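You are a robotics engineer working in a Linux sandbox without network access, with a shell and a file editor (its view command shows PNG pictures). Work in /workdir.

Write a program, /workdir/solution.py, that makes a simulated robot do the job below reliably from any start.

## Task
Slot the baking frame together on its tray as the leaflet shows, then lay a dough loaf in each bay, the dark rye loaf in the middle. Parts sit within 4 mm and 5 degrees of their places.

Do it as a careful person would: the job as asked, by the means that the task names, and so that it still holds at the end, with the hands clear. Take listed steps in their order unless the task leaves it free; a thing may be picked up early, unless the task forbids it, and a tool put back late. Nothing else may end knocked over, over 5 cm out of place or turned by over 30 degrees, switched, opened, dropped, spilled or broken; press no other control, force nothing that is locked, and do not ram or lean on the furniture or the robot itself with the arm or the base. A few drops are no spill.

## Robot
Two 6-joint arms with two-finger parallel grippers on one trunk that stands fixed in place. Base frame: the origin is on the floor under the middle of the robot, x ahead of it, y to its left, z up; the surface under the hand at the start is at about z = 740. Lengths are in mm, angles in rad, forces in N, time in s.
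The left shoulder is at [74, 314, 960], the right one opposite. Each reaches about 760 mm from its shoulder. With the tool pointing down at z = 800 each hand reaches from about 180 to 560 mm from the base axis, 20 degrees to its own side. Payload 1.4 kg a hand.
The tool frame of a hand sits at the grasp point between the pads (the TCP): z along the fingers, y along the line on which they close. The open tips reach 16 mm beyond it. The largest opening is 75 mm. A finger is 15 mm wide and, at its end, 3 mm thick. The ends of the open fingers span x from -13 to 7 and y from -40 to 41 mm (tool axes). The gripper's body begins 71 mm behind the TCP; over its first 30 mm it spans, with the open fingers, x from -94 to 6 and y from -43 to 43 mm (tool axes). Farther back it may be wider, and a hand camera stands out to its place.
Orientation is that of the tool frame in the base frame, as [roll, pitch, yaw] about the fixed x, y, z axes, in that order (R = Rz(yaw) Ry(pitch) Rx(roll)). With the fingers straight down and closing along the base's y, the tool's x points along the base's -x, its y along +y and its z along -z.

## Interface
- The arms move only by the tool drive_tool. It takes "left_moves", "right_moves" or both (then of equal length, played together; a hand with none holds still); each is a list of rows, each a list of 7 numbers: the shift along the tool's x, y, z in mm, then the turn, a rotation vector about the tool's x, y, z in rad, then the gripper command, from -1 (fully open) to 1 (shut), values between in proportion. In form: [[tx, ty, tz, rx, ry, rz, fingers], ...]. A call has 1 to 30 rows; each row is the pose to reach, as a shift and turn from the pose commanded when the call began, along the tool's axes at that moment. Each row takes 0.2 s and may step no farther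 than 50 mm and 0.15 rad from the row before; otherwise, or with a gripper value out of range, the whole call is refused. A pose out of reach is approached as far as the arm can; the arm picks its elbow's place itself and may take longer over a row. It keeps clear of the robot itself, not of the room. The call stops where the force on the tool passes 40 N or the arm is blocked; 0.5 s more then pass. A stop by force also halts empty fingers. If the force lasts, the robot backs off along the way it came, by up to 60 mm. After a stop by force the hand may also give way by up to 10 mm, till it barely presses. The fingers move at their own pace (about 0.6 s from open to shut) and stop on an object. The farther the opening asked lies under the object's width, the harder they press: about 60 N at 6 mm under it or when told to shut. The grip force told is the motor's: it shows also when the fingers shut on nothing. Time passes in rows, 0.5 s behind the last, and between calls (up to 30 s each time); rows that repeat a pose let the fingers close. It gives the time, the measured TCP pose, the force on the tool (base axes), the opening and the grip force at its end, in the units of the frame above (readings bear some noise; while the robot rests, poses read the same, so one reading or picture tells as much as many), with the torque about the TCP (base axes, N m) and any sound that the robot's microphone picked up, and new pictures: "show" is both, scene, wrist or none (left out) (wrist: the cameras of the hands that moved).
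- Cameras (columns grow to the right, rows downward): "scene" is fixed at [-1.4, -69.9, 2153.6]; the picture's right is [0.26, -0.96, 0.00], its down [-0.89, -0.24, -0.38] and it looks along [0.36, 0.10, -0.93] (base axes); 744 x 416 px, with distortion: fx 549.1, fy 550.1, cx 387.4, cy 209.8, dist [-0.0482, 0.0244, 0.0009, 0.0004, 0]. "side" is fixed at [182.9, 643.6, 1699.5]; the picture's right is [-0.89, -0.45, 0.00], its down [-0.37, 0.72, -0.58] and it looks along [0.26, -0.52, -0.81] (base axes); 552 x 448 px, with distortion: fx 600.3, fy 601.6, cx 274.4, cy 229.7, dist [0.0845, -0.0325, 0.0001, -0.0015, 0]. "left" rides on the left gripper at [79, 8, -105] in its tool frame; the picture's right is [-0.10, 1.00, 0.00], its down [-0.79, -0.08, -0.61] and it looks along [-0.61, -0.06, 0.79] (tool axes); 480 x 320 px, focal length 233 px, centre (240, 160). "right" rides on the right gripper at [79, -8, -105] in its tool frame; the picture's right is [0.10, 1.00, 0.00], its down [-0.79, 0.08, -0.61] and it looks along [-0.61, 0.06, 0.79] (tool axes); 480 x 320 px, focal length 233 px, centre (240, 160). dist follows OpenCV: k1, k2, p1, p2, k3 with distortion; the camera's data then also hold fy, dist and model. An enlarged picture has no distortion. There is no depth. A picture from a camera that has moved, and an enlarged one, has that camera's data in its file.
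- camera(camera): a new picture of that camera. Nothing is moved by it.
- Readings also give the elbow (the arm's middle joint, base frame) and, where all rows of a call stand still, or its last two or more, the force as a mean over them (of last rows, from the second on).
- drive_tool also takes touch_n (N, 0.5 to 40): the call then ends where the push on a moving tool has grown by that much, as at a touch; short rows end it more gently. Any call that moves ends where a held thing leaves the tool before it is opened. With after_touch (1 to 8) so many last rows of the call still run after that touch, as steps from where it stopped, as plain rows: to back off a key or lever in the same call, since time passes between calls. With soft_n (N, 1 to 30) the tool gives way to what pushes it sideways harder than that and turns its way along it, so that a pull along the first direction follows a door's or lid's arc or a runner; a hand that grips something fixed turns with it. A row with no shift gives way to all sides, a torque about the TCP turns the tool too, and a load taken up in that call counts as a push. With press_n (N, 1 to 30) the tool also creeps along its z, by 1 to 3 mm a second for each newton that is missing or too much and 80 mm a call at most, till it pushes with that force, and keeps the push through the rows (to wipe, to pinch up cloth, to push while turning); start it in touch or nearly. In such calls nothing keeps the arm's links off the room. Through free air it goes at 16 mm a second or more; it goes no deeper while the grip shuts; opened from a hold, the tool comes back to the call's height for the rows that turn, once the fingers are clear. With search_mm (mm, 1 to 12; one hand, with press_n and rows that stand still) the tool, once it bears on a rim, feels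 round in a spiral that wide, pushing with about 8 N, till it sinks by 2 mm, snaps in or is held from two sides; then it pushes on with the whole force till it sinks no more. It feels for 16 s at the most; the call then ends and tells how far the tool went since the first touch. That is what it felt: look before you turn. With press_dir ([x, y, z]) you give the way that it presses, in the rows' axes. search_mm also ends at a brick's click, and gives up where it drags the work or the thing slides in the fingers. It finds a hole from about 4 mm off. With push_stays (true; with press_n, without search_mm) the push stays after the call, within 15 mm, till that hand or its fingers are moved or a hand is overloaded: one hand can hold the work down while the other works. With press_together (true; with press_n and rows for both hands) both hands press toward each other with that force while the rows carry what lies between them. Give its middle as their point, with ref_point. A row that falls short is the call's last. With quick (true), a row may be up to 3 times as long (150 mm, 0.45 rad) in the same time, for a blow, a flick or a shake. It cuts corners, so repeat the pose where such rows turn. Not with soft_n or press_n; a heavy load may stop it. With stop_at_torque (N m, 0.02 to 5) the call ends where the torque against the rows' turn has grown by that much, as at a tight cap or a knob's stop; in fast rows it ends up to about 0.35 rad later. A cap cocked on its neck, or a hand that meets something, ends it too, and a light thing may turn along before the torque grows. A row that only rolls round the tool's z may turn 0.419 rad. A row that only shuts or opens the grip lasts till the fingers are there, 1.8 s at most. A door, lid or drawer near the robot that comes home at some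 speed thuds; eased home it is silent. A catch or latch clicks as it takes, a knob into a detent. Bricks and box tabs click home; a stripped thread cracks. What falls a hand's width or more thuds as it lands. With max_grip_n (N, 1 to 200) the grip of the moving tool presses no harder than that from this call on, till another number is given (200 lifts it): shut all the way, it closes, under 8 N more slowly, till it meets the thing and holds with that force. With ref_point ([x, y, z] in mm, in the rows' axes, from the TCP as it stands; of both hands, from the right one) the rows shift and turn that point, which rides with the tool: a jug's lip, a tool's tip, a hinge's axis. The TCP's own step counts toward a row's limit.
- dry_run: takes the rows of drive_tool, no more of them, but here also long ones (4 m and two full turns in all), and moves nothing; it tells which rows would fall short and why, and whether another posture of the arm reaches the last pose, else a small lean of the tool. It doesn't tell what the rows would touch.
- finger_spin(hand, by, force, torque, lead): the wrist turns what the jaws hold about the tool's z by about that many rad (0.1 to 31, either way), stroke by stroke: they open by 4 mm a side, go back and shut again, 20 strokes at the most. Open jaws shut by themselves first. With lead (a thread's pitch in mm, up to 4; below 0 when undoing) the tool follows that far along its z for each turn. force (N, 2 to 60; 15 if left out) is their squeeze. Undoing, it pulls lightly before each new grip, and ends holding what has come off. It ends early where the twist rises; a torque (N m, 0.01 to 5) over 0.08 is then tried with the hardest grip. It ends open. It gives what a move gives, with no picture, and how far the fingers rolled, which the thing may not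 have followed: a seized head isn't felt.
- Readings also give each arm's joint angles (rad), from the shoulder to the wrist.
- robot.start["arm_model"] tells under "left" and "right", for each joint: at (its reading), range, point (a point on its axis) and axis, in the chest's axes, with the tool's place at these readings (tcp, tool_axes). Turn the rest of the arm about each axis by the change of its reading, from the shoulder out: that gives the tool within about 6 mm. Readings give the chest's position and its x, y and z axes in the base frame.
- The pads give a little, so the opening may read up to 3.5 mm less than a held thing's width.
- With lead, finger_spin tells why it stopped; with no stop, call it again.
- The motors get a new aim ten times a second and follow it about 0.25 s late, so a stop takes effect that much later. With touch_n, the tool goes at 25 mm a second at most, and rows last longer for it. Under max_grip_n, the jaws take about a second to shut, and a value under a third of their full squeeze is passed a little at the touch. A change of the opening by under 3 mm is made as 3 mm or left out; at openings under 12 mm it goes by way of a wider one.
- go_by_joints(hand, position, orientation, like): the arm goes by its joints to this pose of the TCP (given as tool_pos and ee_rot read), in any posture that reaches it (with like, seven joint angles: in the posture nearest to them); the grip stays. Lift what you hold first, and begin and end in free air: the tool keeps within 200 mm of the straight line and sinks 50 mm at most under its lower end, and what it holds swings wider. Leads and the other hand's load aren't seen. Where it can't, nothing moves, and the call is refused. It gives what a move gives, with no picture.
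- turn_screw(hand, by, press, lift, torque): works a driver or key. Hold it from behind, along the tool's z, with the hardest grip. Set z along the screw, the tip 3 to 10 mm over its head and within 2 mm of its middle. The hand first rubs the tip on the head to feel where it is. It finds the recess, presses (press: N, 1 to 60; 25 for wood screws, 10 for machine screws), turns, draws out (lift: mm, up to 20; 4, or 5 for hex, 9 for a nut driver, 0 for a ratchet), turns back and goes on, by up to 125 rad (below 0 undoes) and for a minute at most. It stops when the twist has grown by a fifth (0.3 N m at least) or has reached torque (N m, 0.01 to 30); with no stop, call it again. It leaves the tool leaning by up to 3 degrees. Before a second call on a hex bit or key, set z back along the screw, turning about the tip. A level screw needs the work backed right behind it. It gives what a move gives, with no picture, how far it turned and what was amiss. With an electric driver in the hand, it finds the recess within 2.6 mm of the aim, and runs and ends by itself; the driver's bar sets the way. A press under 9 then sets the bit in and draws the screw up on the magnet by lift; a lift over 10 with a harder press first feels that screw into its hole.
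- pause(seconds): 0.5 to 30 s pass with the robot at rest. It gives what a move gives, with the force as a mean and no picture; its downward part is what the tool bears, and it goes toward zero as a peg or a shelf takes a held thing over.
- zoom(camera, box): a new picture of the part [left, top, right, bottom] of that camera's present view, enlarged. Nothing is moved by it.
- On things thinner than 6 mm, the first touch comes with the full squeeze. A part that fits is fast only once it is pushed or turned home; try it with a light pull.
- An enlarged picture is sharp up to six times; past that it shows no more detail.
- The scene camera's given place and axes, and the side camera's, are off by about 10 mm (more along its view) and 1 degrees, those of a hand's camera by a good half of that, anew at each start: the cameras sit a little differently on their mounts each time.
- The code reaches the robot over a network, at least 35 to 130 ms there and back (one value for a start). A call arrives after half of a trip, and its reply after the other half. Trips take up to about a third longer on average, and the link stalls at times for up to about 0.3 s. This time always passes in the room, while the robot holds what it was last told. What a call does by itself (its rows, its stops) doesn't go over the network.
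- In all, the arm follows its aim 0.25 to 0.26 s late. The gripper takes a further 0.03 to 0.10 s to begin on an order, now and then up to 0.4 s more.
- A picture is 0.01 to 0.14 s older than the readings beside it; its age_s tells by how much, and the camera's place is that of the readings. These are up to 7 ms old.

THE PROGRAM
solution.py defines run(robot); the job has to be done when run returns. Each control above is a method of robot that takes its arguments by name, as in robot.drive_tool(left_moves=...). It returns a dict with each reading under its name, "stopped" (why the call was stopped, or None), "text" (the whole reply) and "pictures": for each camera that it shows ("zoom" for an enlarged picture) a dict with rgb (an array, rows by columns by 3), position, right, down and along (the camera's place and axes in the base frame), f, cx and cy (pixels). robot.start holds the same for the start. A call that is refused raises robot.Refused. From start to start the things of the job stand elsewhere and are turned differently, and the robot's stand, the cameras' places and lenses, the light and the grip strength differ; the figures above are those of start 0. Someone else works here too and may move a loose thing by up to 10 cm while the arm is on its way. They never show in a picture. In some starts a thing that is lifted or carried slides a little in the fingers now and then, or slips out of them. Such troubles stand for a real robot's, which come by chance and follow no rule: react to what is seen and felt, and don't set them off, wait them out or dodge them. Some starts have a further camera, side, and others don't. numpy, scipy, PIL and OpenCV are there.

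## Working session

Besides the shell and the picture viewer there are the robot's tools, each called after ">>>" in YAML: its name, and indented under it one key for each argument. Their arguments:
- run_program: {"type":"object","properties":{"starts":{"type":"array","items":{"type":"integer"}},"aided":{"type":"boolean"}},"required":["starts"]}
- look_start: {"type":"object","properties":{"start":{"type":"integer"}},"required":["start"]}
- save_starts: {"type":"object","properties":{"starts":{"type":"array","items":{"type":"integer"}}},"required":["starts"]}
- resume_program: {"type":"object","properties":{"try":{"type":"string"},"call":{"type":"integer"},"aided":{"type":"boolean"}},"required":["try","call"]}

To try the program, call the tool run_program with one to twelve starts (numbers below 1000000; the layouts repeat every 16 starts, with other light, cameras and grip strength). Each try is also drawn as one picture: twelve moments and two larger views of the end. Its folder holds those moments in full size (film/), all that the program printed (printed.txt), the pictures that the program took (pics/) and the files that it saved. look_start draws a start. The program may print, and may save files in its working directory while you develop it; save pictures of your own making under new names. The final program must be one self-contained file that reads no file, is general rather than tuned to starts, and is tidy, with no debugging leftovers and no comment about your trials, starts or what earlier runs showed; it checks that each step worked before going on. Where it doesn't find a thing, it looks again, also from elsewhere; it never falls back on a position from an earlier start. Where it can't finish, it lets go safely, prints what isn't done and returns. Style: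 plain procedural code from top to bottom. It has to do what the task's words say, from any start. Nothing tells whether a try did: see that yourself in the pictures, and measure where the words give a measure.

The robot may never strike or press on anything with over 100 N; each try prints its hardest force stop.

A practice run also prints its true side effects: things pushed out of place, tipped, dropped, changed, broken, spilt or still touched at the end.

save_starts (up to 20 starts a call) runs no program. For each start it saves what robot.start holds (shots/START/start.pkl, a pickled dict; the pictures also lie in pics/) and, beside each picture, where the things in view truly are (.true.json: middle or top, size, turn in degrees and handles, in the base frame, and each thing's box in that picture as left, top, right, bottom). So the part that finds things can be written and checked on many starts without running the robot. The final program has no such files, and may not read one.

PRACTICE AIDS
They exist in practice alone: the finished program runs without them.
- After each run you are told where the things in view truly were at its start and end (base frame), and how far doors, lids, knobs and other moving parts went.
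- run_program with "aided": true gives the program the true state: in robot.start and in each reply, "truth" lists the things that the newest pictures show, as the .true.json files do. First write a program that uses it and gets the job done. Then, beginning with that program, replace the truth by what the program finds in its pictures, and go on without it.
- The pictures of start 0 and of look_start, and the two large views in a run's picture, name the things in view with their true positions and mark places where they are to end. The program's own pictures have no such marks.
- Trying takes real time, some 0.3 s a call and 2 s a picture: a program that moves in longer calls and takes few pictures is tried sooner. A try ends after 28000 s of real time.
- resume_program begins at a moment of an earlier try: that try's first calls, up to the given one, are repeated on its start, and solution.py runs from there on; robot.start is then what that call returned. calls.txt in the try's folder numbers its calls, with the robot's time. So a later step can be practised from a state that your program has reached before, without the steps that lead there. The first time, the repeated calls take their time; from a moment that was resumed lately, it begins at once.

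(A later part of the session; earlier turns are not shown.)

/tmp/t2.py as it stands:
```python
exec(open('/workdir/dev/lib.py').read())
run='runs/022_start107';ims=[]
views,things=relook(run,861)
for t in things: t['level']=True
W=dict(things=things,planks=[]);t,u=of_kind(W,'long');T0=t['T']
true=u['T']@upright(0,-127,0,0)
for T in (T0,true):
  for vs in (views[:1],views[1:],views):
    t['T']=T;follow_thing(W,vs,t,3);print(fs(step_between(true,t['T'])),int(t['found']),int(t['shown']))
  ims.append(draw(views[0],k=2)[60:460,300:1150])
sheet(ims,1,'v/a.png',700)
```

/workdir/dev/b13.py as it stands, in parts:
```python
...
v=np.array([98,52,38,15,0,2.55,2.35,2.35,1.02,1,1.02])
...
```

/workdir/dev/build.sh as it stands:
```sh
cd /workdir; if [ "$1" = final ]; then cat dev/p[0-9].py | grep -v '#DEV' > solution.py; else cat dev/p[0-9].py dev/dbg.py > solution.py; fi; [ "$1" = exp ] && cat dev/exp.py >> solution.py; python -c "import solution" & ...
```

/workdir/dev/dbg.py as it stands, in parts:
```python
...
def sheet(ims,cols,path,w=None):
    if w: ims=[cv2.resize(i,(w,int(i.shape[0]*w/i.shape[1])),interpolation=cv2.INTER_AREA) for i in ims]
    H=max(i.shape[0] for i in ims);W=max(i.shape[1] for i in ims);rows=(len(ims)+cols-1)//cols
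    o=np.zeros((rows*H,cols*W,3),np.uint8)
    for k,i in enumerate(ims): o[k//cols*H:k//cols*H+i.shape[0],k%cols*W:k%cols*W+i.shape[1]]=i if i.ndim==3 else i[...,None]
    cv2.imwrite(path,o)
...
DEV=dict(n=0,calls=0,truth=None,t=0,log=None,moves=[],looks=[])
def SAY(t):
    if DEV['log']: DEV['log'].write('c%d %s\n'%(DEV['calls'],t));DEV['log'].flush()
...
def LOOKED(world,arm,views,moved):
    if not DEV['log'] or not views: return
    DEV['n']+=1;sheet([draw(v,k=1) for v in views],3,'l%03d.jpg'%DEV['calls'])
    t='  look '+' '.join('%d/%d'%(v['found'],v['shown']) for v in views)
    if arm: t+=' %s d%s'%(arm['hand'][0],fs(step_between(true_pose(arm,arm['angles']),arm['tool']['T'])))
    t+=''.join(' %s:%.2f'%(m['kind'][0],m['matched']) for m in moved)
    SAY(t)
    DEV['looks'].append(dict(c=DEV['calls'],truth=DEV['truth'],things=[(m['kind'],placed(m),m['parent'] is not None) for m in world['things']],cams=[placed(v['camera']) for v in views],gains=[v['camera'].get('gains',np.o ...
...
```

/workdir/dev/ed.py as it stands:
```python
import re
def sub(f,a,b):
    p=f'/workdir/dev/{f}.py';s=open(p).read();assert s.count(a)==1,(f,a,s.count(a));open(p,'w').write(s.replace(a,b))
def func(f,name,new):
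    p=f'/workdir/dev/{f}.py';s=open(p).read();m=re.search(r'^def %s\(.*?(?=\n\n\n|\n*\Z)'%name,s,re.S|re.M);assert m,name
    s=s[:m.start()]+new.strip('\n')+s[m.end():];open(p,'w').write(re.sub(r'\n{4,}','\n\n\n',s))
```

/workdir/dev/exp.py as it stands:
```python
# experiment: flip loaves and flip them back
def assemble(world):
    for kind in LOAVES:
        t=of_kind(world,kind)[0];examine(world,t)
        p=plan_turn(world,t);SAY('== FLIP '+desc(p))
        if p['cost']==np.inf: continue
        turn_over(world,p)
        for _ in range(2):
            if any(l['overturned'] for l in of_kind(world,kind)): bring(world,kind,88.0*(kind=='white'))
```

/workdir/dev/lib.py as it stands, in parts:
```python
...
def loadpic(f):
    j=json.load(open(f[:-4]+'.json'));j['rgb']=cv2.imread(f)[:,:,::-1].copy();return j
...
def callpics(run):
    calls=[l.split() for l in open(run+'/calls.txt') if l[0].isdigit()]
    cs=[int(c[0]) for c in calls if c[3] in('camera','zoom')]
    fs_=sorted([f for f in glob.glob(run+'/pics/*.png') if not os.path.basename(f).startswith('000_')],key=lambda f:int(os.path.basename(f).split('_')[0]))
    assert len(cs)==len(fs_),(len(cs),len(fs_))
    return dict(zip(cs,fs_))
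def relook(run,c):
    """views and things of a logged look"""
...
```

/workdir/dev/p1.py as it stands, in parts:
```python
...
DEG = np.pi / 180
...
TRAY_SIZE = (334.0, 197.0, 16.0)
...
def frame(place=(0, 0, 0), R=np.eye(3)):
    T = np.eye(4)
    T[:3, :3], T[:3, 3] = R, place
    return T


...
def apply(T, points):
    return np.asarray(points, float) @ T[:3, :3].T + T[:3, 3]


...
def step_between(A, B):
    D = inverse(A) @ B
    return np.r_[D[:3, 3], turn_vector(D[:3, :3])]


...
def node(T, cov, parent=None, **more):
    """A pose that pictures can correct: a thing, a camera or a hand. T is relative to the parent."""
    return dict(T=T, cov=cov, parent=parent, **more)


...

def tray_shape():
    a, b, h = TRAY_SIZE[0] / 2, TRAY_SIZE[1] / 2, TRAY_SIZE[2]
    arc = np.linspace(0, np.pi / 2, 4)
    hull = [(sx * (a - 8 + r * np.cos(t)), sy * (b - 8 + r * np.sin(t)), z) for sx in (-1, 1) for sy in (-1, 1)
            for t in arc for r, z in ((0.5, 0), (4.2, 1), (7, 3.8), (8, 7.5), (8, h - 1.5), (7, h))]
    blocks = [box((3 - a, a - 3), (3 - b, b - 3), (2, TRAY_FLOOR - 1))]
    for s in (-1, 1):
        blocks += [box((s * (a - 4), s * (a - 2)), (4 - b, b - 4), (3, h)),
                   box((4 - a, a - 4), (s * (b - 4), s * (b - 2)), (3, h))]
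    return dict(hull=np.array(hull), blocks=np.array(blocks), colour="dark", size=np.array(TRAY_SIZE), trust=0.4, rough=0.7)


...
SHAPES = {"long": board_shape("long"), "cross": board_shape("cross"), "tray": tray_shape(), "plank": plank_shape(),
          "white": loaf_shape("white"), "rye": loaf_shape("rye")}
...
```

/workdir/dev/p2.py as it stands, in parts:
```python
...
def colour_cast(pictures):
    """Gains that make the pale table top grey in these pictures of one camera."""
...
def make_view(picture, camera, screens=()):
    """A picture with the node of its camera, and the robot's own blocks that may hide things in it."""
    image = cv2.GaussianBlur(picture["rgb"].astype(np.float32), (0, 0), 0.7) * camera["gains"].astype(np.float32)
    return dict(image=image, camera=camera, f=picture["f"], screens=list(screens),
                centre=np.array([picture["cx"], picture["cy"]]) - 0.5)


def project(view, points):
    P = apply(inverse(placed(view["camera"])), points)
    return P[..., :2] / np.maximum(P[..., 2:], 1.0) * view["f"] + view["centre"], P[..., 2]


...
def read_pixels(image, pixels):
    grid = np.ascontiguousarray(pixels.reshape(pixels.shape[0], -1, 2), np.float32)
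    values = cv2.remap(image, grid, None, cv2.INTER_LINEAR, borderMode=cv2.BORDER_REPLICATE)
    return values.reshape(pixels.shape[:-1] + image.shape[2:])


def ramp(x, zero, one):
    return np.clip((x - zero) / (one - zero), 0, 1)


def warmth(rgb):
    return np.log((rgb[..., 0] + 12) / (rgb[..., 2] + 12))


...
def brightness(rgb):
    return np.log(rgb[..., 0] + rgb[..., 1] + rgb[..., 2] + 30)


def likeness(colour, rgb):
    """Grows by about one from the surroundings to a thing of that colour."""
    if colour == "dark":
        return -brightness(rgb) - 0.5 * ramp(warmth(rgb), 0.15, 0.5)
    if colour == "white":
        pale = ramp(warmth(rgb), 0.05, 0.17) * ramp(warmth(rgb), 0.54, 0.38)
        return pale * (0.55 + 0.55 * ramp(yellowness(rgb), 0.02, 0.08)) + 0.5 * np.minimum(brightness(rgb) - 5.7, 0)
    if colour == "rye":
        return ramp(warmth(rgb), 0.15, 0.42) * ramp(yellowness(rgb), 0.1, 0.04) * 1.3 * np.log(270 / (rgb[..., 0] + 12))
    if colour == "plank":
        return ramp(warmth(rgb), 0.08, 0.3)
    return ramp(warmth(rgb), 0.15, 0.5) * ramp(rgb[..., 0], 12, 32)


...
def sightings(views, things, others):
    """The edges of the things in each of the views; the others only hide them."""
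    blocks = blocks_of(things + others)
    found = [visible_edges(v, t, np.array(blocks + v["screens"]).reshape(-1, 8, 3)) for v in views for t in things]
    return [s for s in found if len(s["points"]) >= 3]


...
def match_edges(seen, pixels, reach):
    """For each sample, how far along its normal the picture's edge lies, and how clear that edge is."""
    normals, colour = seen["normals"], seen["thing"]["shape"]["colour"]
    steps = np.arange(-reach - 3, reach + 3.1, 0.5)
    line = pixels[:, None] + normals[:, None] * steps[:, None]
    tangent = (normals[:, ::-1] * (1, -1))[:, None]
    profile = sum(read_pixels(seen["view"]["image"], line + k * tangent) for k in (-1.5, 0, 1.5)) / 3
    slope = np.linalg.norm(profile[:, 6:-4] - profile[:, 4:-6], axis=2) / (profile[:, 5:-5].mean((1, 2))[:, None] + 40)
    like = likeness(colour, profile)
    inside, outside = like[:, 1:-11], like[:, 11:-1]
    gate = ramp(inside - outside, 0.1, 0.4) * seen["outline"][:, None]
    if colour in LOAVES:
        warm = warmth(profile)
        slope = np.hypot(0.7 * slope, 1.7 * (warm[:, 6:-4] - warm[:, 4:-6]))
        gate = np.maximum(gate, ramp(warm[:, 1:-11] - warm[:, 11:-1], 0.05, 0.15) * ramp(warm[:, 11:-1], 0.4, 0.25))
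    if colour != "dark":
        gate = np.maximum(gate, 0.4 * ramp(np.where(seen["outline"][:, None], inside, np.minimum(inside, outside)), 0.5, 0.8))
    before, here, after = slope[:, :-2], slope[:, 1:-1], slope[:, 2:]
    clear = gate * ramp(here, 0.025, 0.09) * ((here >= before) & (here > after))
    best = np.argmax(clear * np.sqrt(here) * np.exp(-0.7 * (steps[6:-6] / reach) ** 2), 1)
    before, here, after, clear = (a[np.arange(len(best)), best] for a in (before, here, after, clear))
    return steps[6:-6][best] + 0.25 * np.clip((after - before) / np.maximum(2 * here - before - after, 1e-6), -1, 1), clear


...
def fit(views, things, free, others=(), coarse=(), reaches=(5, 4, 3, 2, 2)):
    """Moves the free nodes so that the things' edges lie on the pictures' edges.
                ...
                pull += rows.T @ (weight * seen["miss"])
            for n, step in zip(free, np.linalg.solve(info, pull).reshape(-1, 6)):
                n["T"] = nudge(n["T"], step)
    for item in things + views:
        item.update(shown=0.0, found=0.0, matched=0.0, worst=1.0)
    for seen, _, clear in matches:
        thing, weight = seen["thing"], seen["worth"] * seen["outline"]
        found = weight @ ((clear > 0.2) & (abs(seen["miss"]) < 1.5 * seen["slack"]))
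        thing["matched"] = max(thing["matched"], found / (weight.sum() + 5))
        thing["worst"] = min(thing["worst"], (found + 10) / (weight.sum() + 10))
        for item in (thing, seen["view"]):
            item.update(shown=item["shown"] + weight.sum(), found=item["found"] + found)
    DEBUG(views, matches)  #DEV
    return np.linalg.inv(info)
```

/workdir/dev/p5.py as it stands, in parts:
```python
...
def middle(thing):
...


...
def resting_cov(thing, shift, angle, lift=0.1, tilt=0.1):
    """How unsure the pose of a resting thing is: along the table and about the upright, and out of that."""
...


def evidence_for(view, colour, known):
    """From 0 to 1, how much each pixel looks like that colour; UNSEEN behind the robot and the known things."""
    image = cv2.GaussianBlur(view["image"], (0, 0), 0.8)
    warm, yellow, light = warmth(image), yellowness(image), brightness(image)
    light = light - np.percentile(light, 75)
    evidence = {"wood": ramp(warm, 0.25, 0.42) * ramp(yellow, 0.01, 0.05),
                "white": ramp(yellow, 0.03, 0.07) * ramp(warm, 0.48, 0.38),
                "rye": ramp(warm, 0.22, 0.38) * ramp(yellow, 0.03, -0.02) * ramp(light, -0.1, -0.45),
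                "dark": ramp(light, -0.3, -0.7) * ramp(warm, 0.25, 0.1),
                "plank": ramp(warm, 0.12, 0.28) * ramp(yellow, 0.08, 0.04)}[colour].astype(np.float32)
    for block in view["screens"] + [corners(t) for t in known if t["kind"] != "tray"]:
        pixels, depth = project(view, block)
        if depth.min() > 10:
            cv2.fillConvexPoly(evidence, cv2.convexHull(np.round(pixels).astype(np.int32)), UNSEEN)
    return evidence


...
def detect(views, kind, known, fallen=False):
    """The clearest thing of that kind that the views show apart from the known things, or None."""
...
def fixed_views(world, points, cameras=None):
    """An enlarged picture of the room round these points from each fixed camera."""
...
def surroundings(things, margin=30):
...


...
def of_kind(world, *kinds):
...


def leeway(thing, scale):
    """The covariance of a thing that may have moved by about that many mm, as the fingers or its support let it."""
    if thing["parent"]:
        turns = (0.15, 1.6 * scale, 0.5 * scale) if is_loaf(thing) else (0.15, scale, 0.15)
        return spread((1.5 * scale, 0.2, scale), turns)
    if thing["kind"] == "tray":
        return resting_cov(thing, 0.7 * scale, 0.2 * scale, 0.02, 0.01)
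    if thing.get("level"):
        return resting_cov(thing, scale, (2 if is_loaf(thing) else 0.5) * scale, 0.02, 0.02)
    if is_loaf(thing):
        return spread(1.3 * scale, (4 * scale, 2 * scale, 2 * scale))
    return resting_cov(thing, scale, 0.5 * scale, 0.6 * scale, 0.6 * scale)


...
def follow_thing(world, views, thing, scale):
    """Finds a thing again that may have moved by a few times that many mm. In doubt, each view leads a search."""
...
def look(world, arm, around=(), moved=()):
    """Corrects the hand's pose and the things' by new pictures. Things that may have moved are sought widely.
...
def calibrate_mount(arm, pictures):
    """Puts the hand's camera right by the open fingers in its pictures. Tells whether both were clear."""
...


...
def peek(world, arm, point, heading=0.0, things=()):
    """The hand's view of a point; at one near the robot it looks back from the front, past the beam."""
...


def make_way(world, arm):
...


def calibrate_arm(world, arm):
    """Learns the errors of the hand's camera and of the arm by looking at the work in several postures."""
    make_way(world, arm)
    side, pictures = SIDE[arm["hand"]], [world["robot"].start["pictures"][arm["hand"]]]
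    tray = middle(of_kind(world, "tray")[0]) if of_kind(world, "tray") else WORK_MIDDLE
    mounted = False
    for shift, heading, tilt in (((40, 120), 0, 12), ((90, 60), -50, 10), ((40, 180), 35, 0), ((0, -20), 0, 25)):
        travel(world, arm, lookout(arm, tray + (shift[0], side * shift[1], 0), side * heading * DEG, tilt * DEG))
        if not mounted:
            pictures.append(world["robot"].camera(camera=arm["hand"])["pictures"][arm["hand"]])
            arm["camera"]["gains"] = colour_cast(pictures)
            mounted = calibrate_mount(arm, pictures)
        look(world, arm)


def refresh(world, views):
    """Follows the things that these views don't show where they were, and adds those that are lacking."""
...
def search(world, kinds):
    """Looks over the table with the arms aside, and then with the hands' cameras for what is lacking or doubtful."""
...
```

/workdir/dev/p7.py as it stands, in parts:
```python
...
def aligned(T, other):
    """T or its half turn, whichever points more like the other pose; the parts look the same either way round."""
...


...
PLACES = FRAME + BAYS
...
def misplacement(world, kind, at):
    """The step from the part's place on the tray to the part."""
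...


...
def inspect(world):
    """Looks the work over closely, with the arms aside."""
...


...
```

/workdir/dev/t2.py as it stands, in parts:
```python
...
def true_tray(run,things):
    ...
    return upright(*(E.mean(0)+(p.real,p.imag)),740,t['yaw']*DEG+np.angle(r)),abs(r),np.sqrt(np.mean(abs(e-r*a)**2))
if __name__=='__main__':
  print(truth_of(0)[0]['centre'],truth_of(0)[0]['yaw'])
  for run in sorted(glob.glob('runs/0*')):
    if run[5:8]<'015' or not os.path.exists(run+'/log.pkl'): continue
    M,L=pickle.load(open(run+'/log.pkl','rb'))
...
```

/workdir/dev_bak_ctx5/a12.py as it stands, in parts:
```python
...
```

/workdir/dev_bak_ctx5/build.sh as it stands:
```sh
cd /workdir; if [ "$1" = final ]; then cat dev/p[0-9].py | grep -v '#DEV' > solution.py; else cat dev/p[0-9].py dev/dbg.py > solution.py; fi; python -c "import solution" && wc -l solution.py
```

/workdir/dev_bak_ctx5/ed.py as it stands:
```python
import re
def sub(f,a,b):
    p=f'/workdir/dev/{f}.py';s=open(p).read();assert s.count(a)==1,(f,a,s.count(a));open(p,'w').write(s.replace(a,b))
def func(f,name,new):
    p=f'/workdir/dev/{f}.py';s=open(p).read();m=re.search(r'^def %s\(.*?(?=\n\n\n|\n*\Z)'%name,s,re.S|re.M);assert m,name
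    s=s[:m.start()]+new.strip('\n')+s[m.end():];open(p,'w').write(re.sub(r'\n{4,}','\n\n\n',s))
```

View /workdir/v/a.png

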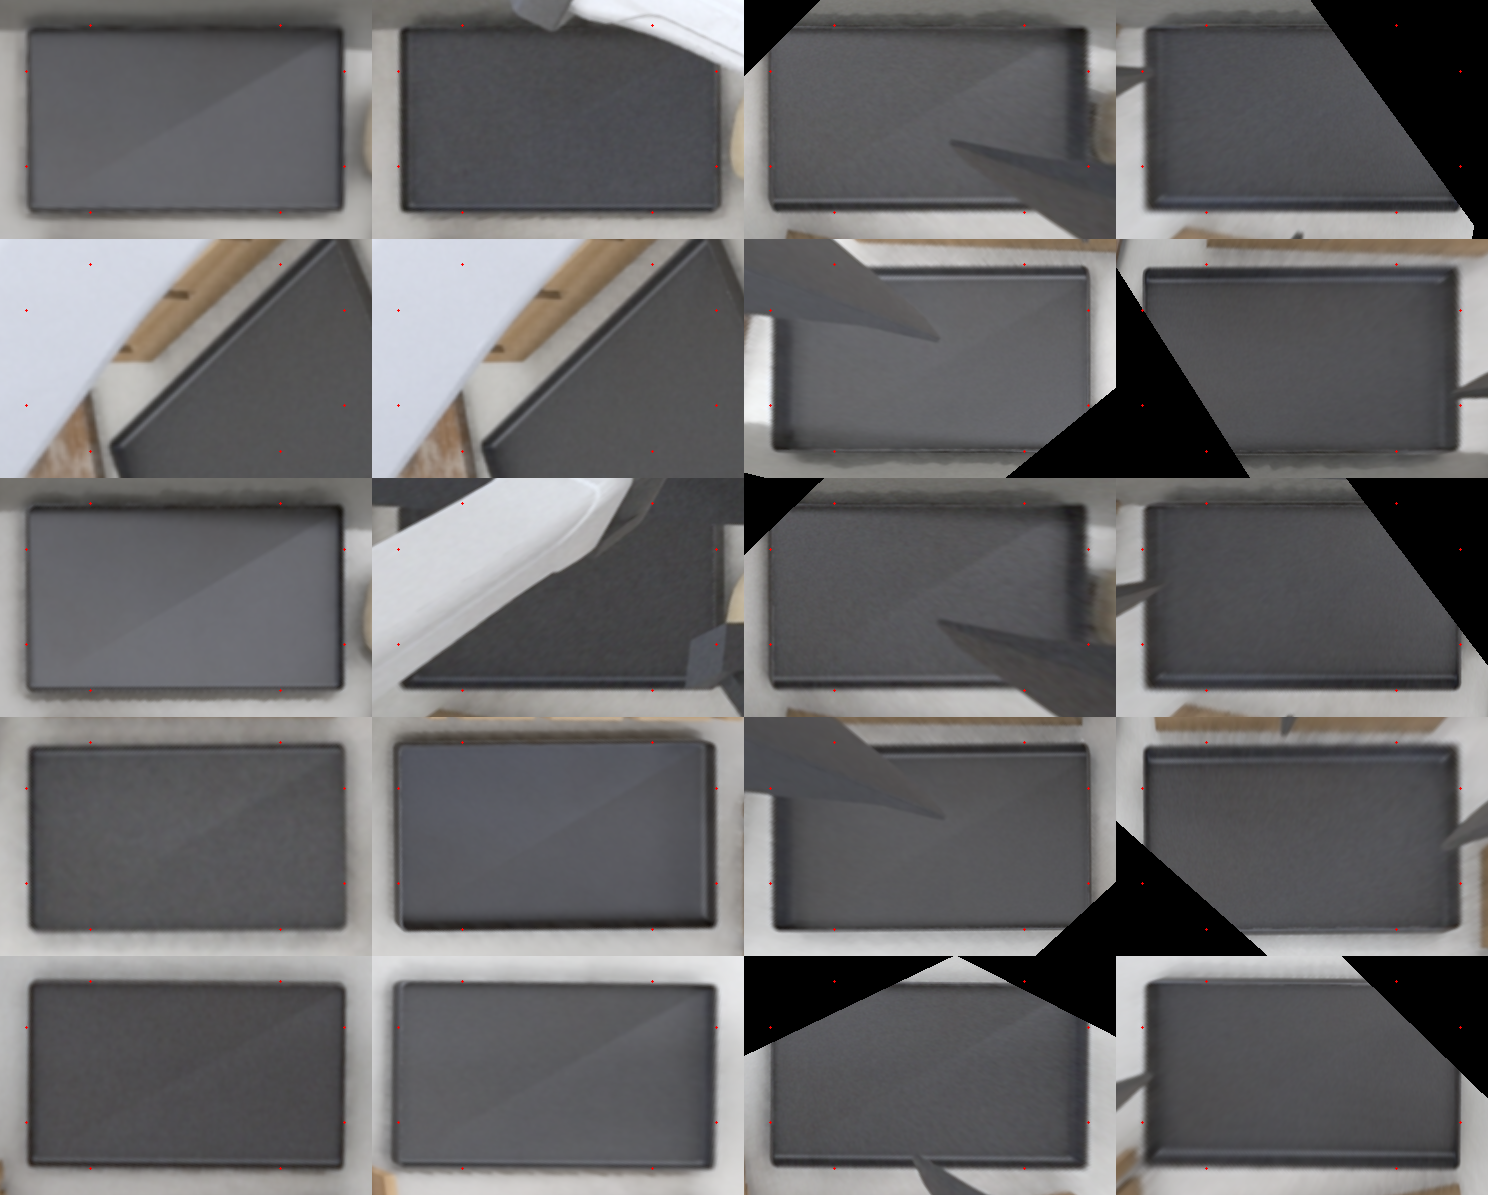

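```bash
cd /workdir && rm -f v/a.png; cat > /tmp/v2.py <<'EOF'
exec(open('/workdir/dev/t2.py').read().split("if __name__")[0])
ims=[]
for run in ('020_start59','025_start132','025_start139','022_start118'):
    run='runs/'+run;M,L=pickle.load(open(run+'/log.pkl','rb'));T=true_tray(run,[(k,T) for k,T,h in L[8]['things']])[0]
    big=[l['c'] for l in L if len(l['cams'])>1]
    for c,k in((L[0]['c'] if '132' not in run else big[3],0),(L[1]['c'],-1),(L[5]['c'],-1),(L[-1]['c'],0)):
        V,things=relook(run,c);v=V[k];tr=node(T,None,kind='tray',shape=SHAPES['tray']);im=np.full((170,272,3),255,np.uint8);ims.append(im)
        cv2.putText(im,run[14:]+' c%d'%c,(3,12),0,.4,(0,0,0));im[:,128]=0;im[:,0]=0;im[0]=0;im[10::40,::4]=120;im[::4,8::40]=120
        for s in sightings([v],[tr],[t for t in things if t['kind']!='tray']):
            px,d=project(v,apply(T,s['points']));st=np.arange(-16,18,.5)
            pr=brightness(read_pixels(v['image'],px[:,None]+s['normals'][:,None]*(st[None,:]*(v['f']/d)[:,None])[...,None]));p=s['points']
            for x,h in((0,167),(1,98.5)):
                for sg in(-1,1):
                    m=(sg*p[:,x]>h-5)&(abs(p[:,1-x])<(98.5,167)[x]-12)
                    if m.sum()>8: cv2.polylines(im,[np.c_[128+8*st,170-(np.median(pr[m],0)-4.5)*80].astype(np.int32)],False,[[(200,200,0),(0,200,0)],[(255,0,0),(0,0,255)]][x][sg>0],1,cv2.LINE_AA)
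sheet(ims,4,'v/a.png')
EOF
python /tmp/v2.py
```

```text
(no output)
```

View /workdir/v/a.png

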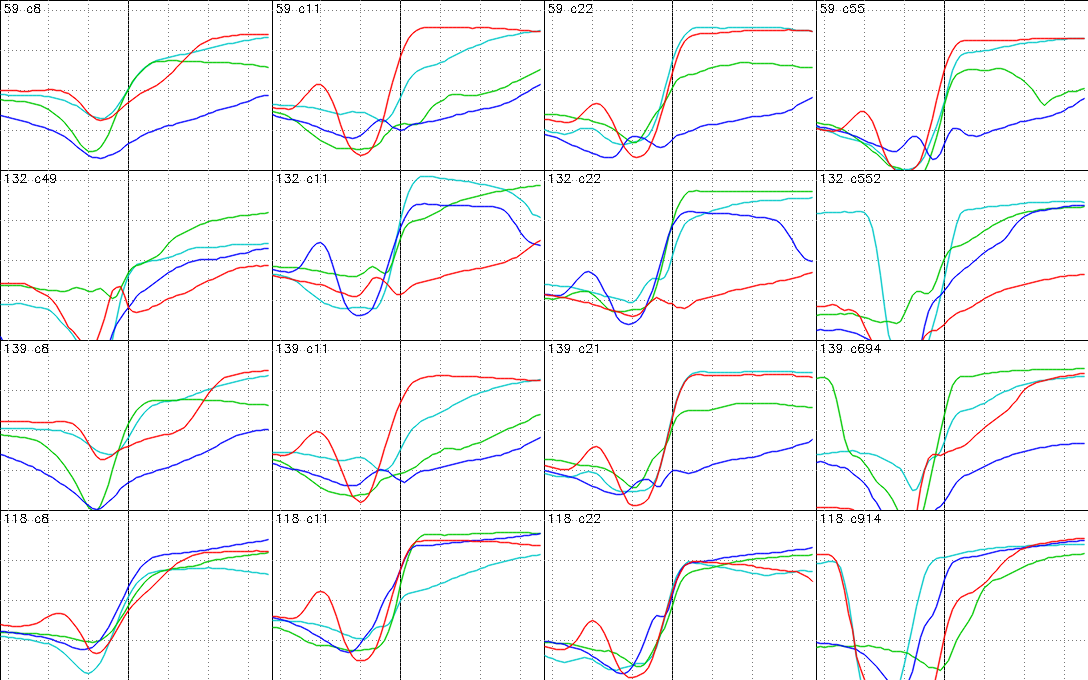

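```bash
cd /workdir && cat > /tmp/e3.py <<'EOF'
exec(open('/workdir/dev/ed.py').read())
sub('p1','''    return dict(hull=np.array(hull), blocks=np.array(blocks), colour="dark", size=np.array(TRAY_SIZE), trust=0.4, rough=0.7)''',
'''    return dict(hull=np.array(hull), blocks=np.array(blocks), colour="dark", size=np.array(TRAY_SIZE),
                trust=0.6, rough=0.7, contrast=1.0, showing=0.5)''')
sub('p1','''def tray_shape():
''','''def tray_shape():
    """The dark tray. Shadows blur parts of its outline and have edges of their own, so only stark edges count fully."""
''')
sub('p2','''ramp(inside - outside, 0.1, 0.4) * seen''','''ramp(inside - outside, 0.1, seen["thing"]["shape"].get("contrast", 0.4)) * seen''')
sub('p2','''        thing["matched"] = max(thing["matched"], found / (weight.sum() + 5))
        thing["worst"] = min(thing["worst"], (found + 10) / (weight.sum() + 10))
        for item in (thing, seen["view"]):
            item.update(shown=item["shown"] + weight.sum(), found=item["found"] + found)
''','''        shown = max(found, weight.sum() * thing["shape"].get("showing", 1))
        thing["matched"] = max(thing["matched"], found / (shown + 5))
        thing["worst"] = min(thing["worst"], (found + 10) / (shown + 10))
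        for item in (thing, seen["view"]):
            item.update(shown=item["shown"] + shown, found=item["found"] + found)
''')
sub('p5','''            mounted = calibrate_mount(arm, pictures)
        look(world, arm)
''','''            mounted = calibrate_mount(arm, pictures)
        look(world, arm)
    look(world, arm, of_kind(world, "tray"), of_kind(world, "tray"))
''')
sub('p5','resting_cov(thing, 0.7 * scale, 0.2 * scale, 0.02, 0.01)','resting_cov(thing, 0.45 * scale ** 2, 0.2 * scale, 0.02, 0.01)')
EOF
python /tmp/e3.py; cat > dev/t3.py <<'EOF'
# replay the tray's estimate over a logged run
exec(open('/workdir/dev/t2.py').read().split("if __name__")[0])
from multiprocessing import Pool
cv2.setNumThreads(1)
def one(run):
    run='runs/'+run;M,L=pickle.load(open(run+'/log.pkl','rb'));T0=true_tray(run,[(k,T) for k,T,h in L[8]['things']])[0]
    tr=node([T for k,T,h in L[0]['things'] if k=='tray'][0],None,kind='tray',shape=SHAPES['tray'],overturned=False);S=[];F=[]
    first=[l['c'] for l in L[1:] if len(l['cams'])>1][0];fixed=relook(run,L[0]['c'])[0][::2] if '132' not in run else relook(run,49)[0][:1]
    for n,l in enumerate(L[1:9]+L[9::2]+L[-1:]):
        V,things=relook(run,l['c']);oth=[t for t in things if t['kind']!='tray'];W=dict(things=oth+[tr],planks=[])
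        if n in(3,7): V=fixed+V;follow_thing(W,V,tr,3)
        tr['cov']=leeway(tr,.6);b=tr['T']
        if not sightings(V,[tr],oth): continue
        fit(V,[tr],[tr],oth)
        if tr['matched']<.35: tr['T']=b
        S.append(step_between(T0,aligned(tr['T'],T0))[:2])
        if len(V)>1 and tr['shown']>100: F.append(tr['found']/tr['shown'])
    S=np.array(S)
    return run[5:]+' '+' '.join('%.1f,%.1f'%tuple(s) for s in S[[0,3,7,*np.linspace(12,len(S)-1,7).astype(int)]])+' seen min %.2f p10 %.2f'%(min(F),np.percentile(F,10))
with Pool(4) as p: print('\n'.join(p.map(one,sys.argv[1:])))
EOF
nproc; time OMP_NUM_THREADS=1 python dev/t3.py 021_start59 025_start132 025_start139 022_start118 025_start129 022_start109 025_start135 022_start107
```

```text
2
021_start59 -0.4,6.6 -0.4,-0.4 -0.4,-0.2 -0.4,-0.2 -0.8,-0.2 -0.5,-0.2 -0.3,-0.2 -0.9,0.1 -0.7,0.1 -1.0,-0.0 seen min 0.77 p10 0.88
025_start132 -0.2,-7.8 -0.5,0.8 -0.6,1.8 -0.5,2.0 -0.6,2.5 -0.6,2.6 -0.5,2.6 -0.3,2.6 -0.5,2.6 -0.7,2.6 seen min 0.93 p10 0.95
025_start139 -0.7,9.3 -0.6,-0.3 -0.4,0.2 -0.3,-0.0 -0.1,-0.1 -0.2,-0.2 -0.0,-0.3 -0.2,-0.3 0.1,-0.2 0.2,-0.2 seen min 0.70 p10 0.86
022_start118 0.8,-0.3 0.7,-0.1 0.6,-0.3 0.5,-0.4 0.7,-0.4 1.1,-0.1 1.3,-0.1 1.3,-0.0 1.3,0.1 1.4,0.2 seen min 0.87 p10 0.93
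025_start129 0.1,0.7 0.0,0.6 0.0,0.7 0.0,0.5 0.2,0.4 0.2,0.3 0.0,0.3 -0.1,0.4 0.1,0.5 0.0,0.5 seen min 0.95 p10 0.97
022_start109 -0.0,1.7 0.1,0.2 0.2,-0.5 0.1,-0.5 -0.1,-0.3 -0.1,-0.2 -0.1,-0.3 -0.2,-0.3 0.0,-0.3 -0.1,-0.3 seen min 0.81 p10 1.00
025_start135 -0.7,0.0 -0.8,-0.0 -0.8,0.2 -0.3,-0.3 -0.3,-0.3 -0.2,-0.4 -0.5,-0.4 -0.7,-0.4 -0.4,-0.3 -0.2,-0.4 seen min 1.00 p10 1.00
022_start107 -0.1,-0.6 -0.0,-0.3 -0.0,0.0 -0.2,-0.6 -0.3,-1.1 0.0,-0.6 -0.2,-0.5 -0.3,-0.5 -0.1,0.0 0.2,0.5 seen min 0.83 p10 0.99
real	0m40.729s
user	1m10.730s
sys	0m1.652s
```

```bash
cd /workdir && cat > /tmp/e4.py <<'EOF'
exec(open('/workdir/dev/ed.py').read())
sub('p1','''colour="dark", size=np.array(TRAY_SIZE),
                trust=0.6, rough=0.7, contrast=1.0, showing=0.5)''','''colour="tray", size=np.array(TRAY_SIZE),
                trust=0.6, rough=0.7, showing=0.5)''')
sub('p1','''The dark tray. Shadows blur parts of its outline and have edges of their own, so only stark edges count fully.''','''The dark tray. Up to half of its outline may be lost in shadows.''')
sub('p2','''seen["thing"]["shape"].get("contrast", 0.4))''','''0.4)''')
sub('p2','''    if colour == "white":
''','''    if colour == "tray":  # scaled down, so that the edges of shadows count for little
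        return -0.45 * np.maximum(brightness(rgb), 5.0) - 0.2 * ramp(warmth(rgb), 0.15, 0.5)
    if colour == "white":
''')
sub('p2','''    if colour != "dark":
        gate = np.maximum(gate, 0.4 * ramp(np.where(seen["outline"][:, None], inside, np.minimum(inside, outside)), 0.5, 0.8))
''','''    coloured = np.where(seen["outline"][:, None], inside, np.minimum(inside, outside))
    gate = np.maximum(gate, 0.4 * ramp(coloured, 0.5, 0.8))
''')
sub('p5','''"dark": ramp(light''','''"tray": ramp(light''')
EOF
python /tmp/e4.py; sed -i 's/Pool(4)/Pool(2)/' dev/t3.py; OMP_NUM_THREADS=1 python dev/t3.py 021_start59 025_start132 025_start139 022_start118 025_start129 022_start109 025_start135 022_start107 025_start130 025_start131 025_start133 025_start137 022_start108 022_start110 022_start111 022_start112 022_start120 | cut -c9-
```

```text
t59 -0.4,6.6 -0.4,-0.4 -0.4,-0.2 -0.3,-0.2 -0.7,-0.1 -0.5,0.1 -0.3,0.2 -0.9,0.2 -0.8,0.2 -0.9,0.2 seen min 0.51 p10 0.61
t132 -0.2,-7.8 -0.4,-0.0 -0.4,1.0 -0.4,1.0 -0.5,0.8 -0.7,0.7 -0.4,0.7 -0.4,0.6 -0.5,0.5 -0.8,0.4 seen min 0.79 p10 0.80
t139 -0.7,9.3 -0.6,-0.4 -0.4,0.1 -0.3,0.1 -0.1,0.1 -0.2,0.0 -0.0,0.0 -0.2,0.1 0.1,0.2 0.2,0.2 seen min 0.65 p10 0.74
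t118 0.8,-0.3 0.7,-0.1 0.7,-0.3 0.4,-0.4 0.7,-0.5 0.9,-0.2 1.2,-0.2 1.3,-0.1 1.7,0.0 2.2,0.2 seen min 0.78 p10 0.92
t129 0.1,0.7 -0.0,0.6 0.0,0.7 0.0,0.5 0.2,0.4 0.2,0.3 0.0,0.3 -0.1,0.4 0.1,0.5 0.1,0.5 seen min 0.86 p10 0.88
t109 -0.0,1.8 0.1,0.1 0.2,-0.9 0.1,-0.9 -0.1,-0.9 -0.1,-0.9 -0.2,-0.9 -0.3,-0.9 0.1,-0.9 -0.1,-0.9 seen min 0.62 p10 0.74
t135 -0.7,0.0 -0.8,-0.0 -0.8,0.2 -0.2,-0.2 -0.3,-0.3 -0.2,-0.4 -0.5,-0.4 -0.7,-0.4 -0.4,-0.3 -0.2,-0.3 seen min 0.98 p10 1.00
t107 -0.1,-0.6 -0.0,-0.3 -0.0,-0.0 -0.2,-0.2 -0.3,-0.1 -0.2,0.2 -0.4,0.3 -0.3,0.5 -0.2,0.5 0.2,0.6 seen min 0.67 p10 0.77
t130 -0.4,-0.3 -0.5,-0.3 -0.5,-0.3 -0.7,-0.4 -0.9,-0.1 -1.0,-0.0 -0.6,-0.1 -0.2,-0.2 -0.1,-0.2 -0.1,-0.3 seen min 0.66 p10 0.95
t131 -0.5,-0.1 -0.5,-0.1 -0.3,-0.4 -0.6,-0.1 -0.7,0.1 -0.7,0.2 -0.3,0.2 -0.2,0.2 -0.3,0.3 -0.4,0.3 seen min 0.55 p10 0.82
t133 -0.1,-0.1 -0.0,-0.2 0.1,-0.3 -0.4,-0.1 -0.5,-0.0 -0.6,-0.0 -0.6,-0.1 0.0,-0.1 0.4,-0.1 -0.4,-0.0 seen min 0.73 p10 0.99
t137 -0.2,-0.3 -0.4,-0.2 -0.4,-0.2 -0.4,-0.0 -0.4,0.3 -0.3,0.3 -0.2,0.2 0.0,0.3 -0.0,0.2 -0.5,0.2 seen min 0.90 p10 0.99
t108 -0.0,-0.9 0.0,-0.9 -0.0,-0.9 -0.1,-0.9 -0.3,-0.8 -0.4,-0.8 0.1,-0.9 0.1,-0.8 -0.1,-1.0 -0.0,-0.7 seen min 0.96 p10 1.00
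t110 0.2,0.3 0.2,0.4 0.2,0.3 0.4,0.4 0.4,0.3 0.3,0.5 0.3,0.4 0.3,0.4 0.1,0.4 -0.2,0.5 seen min 0.74 p10 1.00
t111 -0.2,0.4 -0.3,0.4 -0.3,0.5 -0.3,0.1 -0.2,0.1 -0.1,0.1 -0.2,0.2 -0.3,0.2 -0.1,0.2 -0.2,0.2 seen min 0.95 p10 1.00
t112 -0.4,0.9 -0.4,0.9 -0.4,0.8 -0.2,0.5 -0.7,0.6 -0.7,0.6 -0.7,0.6 -0.9,0.6 -0.7,0.6 -0.5,0.6 seen min 0.96 p10 1.00
t120 0.1,-0.2 -0.0,-0.3 -0.1,-0.3 -0.3,-0.4 -0.2,-0.3 -1.2,-0.2 -0.4,-0.4 -0.1,-0.3 -0.2,-0.4 -0.1,-0.3 seen min 0.92 p10 1.00
```

```bash
cd /workdir && cat > /tmp/e5.py <<'EOF'
exec(open('/workdir/dev/ed.py').read())
func('p7','inspect','''def inspect(world):
    """Looks the work over closely with all cameras."""
    search(world, ("tray",))
    for tray in of_kind(world, "tray"):
        SAY("before  " + " ".join("%s(%.1f %.1f %.1f)" % (p[0][0], *(misplacement(world, *p)[[0, 1, 5]] / (1, 1, DEG))) for p in PLACES))  #DEV
        views = [peek(world, arm, middle(tray), 0, [tray]) for arm in world["arms"]]
        make_way(world, None)
        refresh(world, views + fixed_views(world, surroundings([tray])))
        LOOKED(world, None, views + fixed_views(world, surroundings([tray])), [])  #DEV
        SAY("inspect " + " ".join("%s(%.1f %.1f %.1f)" % (p[0][0], *(misplacement(world, *p)[[0, 1, 5]] / (1, 1, DEG))) for p in PLACES))  #DEV
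''')
EOF
python /tmp/e5.py
cat > dev/t4.py <<'EOF'
exec(open('/workdir/dev/t2.py').read().split("if __name__")[0])
seen=set()
for run in sorted(glob.glob('runs/0*'))[::-1]:
    if run[5:8]<'015' or run[9:] in seen or not os.path.exists(run+'/log.pkl'): continue
    seen.add(run[9:]);M,L=pickle.load(open(run+'/log.pkl','rb'));P=list(callpics(run).values())
    r=true_tray(run,[(k,T) for k,T,h in L[8]['things']])
    cam=node(L[0]['cams'][0],None,gains=colour_cast([loadpic(run+'/pics/000_scene.png')]))
    V=[make_view(loadpic(f),cam,L[0]['screens'][0] if 'screens' in L[0] else ()) for f in P[:2]]
    t=detect(V,'tray',[])
    print(run[14:],'NONE' if not t else '%.2f %.2f %.1f,%.1f'%(t['score'],t['matched'],*step_between(r[0],aligned(t['T'],r[0]))[:2]),end=' | ')
EOF
python dev/t4.py
```

```text
9 0.93 0.95 -0.3,0.0 | 3 0.95 0.94 -0.4,-0.1 | 13 0.75 0.92 -0.4,10.5 | 12 0.87 0.93 0.0,-0.2 | 1 0.86 0.94 0.3,-0.0 | 139 0.75 0.92 -0.7,9.3 | 137 0.96 0.95 -0.6,-0.2 | 135 0.95 0.95 -0.6,0.0 | 133 0.87 0.95 -0.1,0.0 | 132 0.76 0.91 0.1,-7.4 | 131 0.96 0.95 -0.4,-0.2 | 130 0.92 0.93 -0.4,0.1 | 129 0.85 0.93 0.5,0.6 | 59 0.74 0.91 -0.5,6.9 | 43 0.76 0.92 -0.2,-0.8 | 27 0.77 0.92 -0.3,-0.3 | 107 0.77 0.91 -0.0,0.3 | 120 0.83 0.94 0.2,0.1 | 118 0.90 0.93 0.7,-0.0 | 112 0.94 0.93 -0.6,1.3 | 111 0.98 0.96 -0.3,0.4 | 110 0.97 0.95 0.3,0.2 | 109 0.79 0.90 -0.5,4.2 | 108 0.98 0.96 -0.1,-0.7 | 10 0.79 0.92 -0.9,1.1 | 66 0.94 0.93 -0.6,0.2 | 60 0.96 0.94 0.1,-0.8 | 57 0.94 0.94 -0.3,-0.1 | 44 0.95 0.94 0.0,-0.3 | 41 0.94 0.93 0.0,0.1 | 38 0.95 0.94 0.1,-0.5 | 34 0.87 0.90 -0.8,-0.2 | 33 0.84 0.94 0.4,0.0 | 
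```

```bash
cd /workdir && cat > dev/t5.py <<'EOF'
exec(open('/workdir/dev/t2.py').read().split("if __name__")[0])
for run in '026_start13 022_start109 025_start139 021_start59 024_start43 024_start27 022_start107 022_start120 025_start129'.split():
    run='runs/'+run;M,L=pickle.load(open(run+'/log.pkl','rb'));T0=true_tray(run,[(k,T) for k,T,h in L[8]['things']])[0];fixed=relook(run,L[0]['c'])[0][::2];o=run[14:]
    for d in((0,12),(0,-12),(10,10),(-10,4)):
        tr=node(T0@frame((*d,0)),None,kind='tray',shape=SHAPES['tray'],overturned=False);o+=' |'
        for k in(4,8):
            V,things=relook(run,L[k]['c']);oth=[t for t in things if t['kind']!='tray'];follow_thing(dict(things=oth+[tr],planks=[]),fixed+V,tr,3)
            o+=' %.1f,%.1f'%tuple(step_between(T0,tr['T'])[:2])
    print(o)
EOF
python dev/t5.py; python dev/a12.py 0 0 2 6 9 11 12 13 15 | sed 's/.*| //'
```

```text
13 | -0.2,0.0 -0.1,-0.5 | -0.2,-0.2 -0.1,-0.5 | -0.1,0.0 -0.1,-0.5 | -0.4,-0.0 -0.1,-0.5
109 | 0.1,0.2 0.2,-0.9 | 0.1,-0.0 0.2,-0.9 | 0.2,0.2 0.2,-0.9 | -0.0,0.1 0.2,-0.9
139 | -0.6,-0.3 -0.4,0.2 | -0.7,-0.5 -0.4,0.2 | -0.5,-0.3 -0.4,0.1 | -0.8,-0.4 -0.4,0.2
59 | -0.4,-0.3 -0.4,-0.2 | -0.4,-0.5 -0.4,-0.2 | -0.3,-0.3 -0.4,-0.2 | -0.5,-0.4 -0.4,-0.2
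43 | -0.0,-0.7 -0.0,-0.8 | -0.0,-0.9 -0.0,-0.8 | 0.1,-0.7 -0.0,-0.8 | -0.1,-0.8 -0.0,-0.8
27 | -0.4,-0.3 -0.2,-0.4 | -0.4,-0.4 -0.2,-0.4 | -0.3,-0.3 -0.2,-0.4 | -0.5,-0.3 -0.2,-0.4
107 | -0.0,-0.2 -0.0,-0.0 | -0.0,-0.3 -0.0,-0.0 | 0.1,-0.2 -0.0,-0.0 | -0.2,-0.2 -0.0,-0.0
120 | -0.0,-0.2 -0.1,-0.3 | -0.0,-0.3 -0.1,-0.3 | 0.0,-0.2 -0.1,-0.3 | -0.1,-0.2 -0.1,-0.3
129 | -0.0,0.7 0.0,0.7 | -0.0,0.6 0.0,0.7 | 0.1,0.6 0.0,0.7 | -0.1,0.6 0.0,0.7
[R11(u11 t39 l-6)>360,250,740] l r [R9(u11 t39 l12)>540,-290,752] r 8s
r r [R11(u11 t39 l18)>540,-320,752] r 4s
r r [R6(u1 t-8 l-18)>510,-410,752] r 4s
[R18(u11 t39)>425,26,799] l [L13(u1 t-8 l-30)>450,310,740] l [R5(u11 t39)>570,-260,752] r 11s
r [R15(u-10 t-39)>270,-380,752] r r 6s
r r [R13(u3 t-0 l30)>540,-380,752] r 3s
r r [R6(u3 t-0 l-18)>360,-440,752] r 6s
r r [R6(u11 t39)>540,-380,752] r 4s
```

```bash
cd /workdir && sh dev/build.sh
```

```text
2217 solution.py
```

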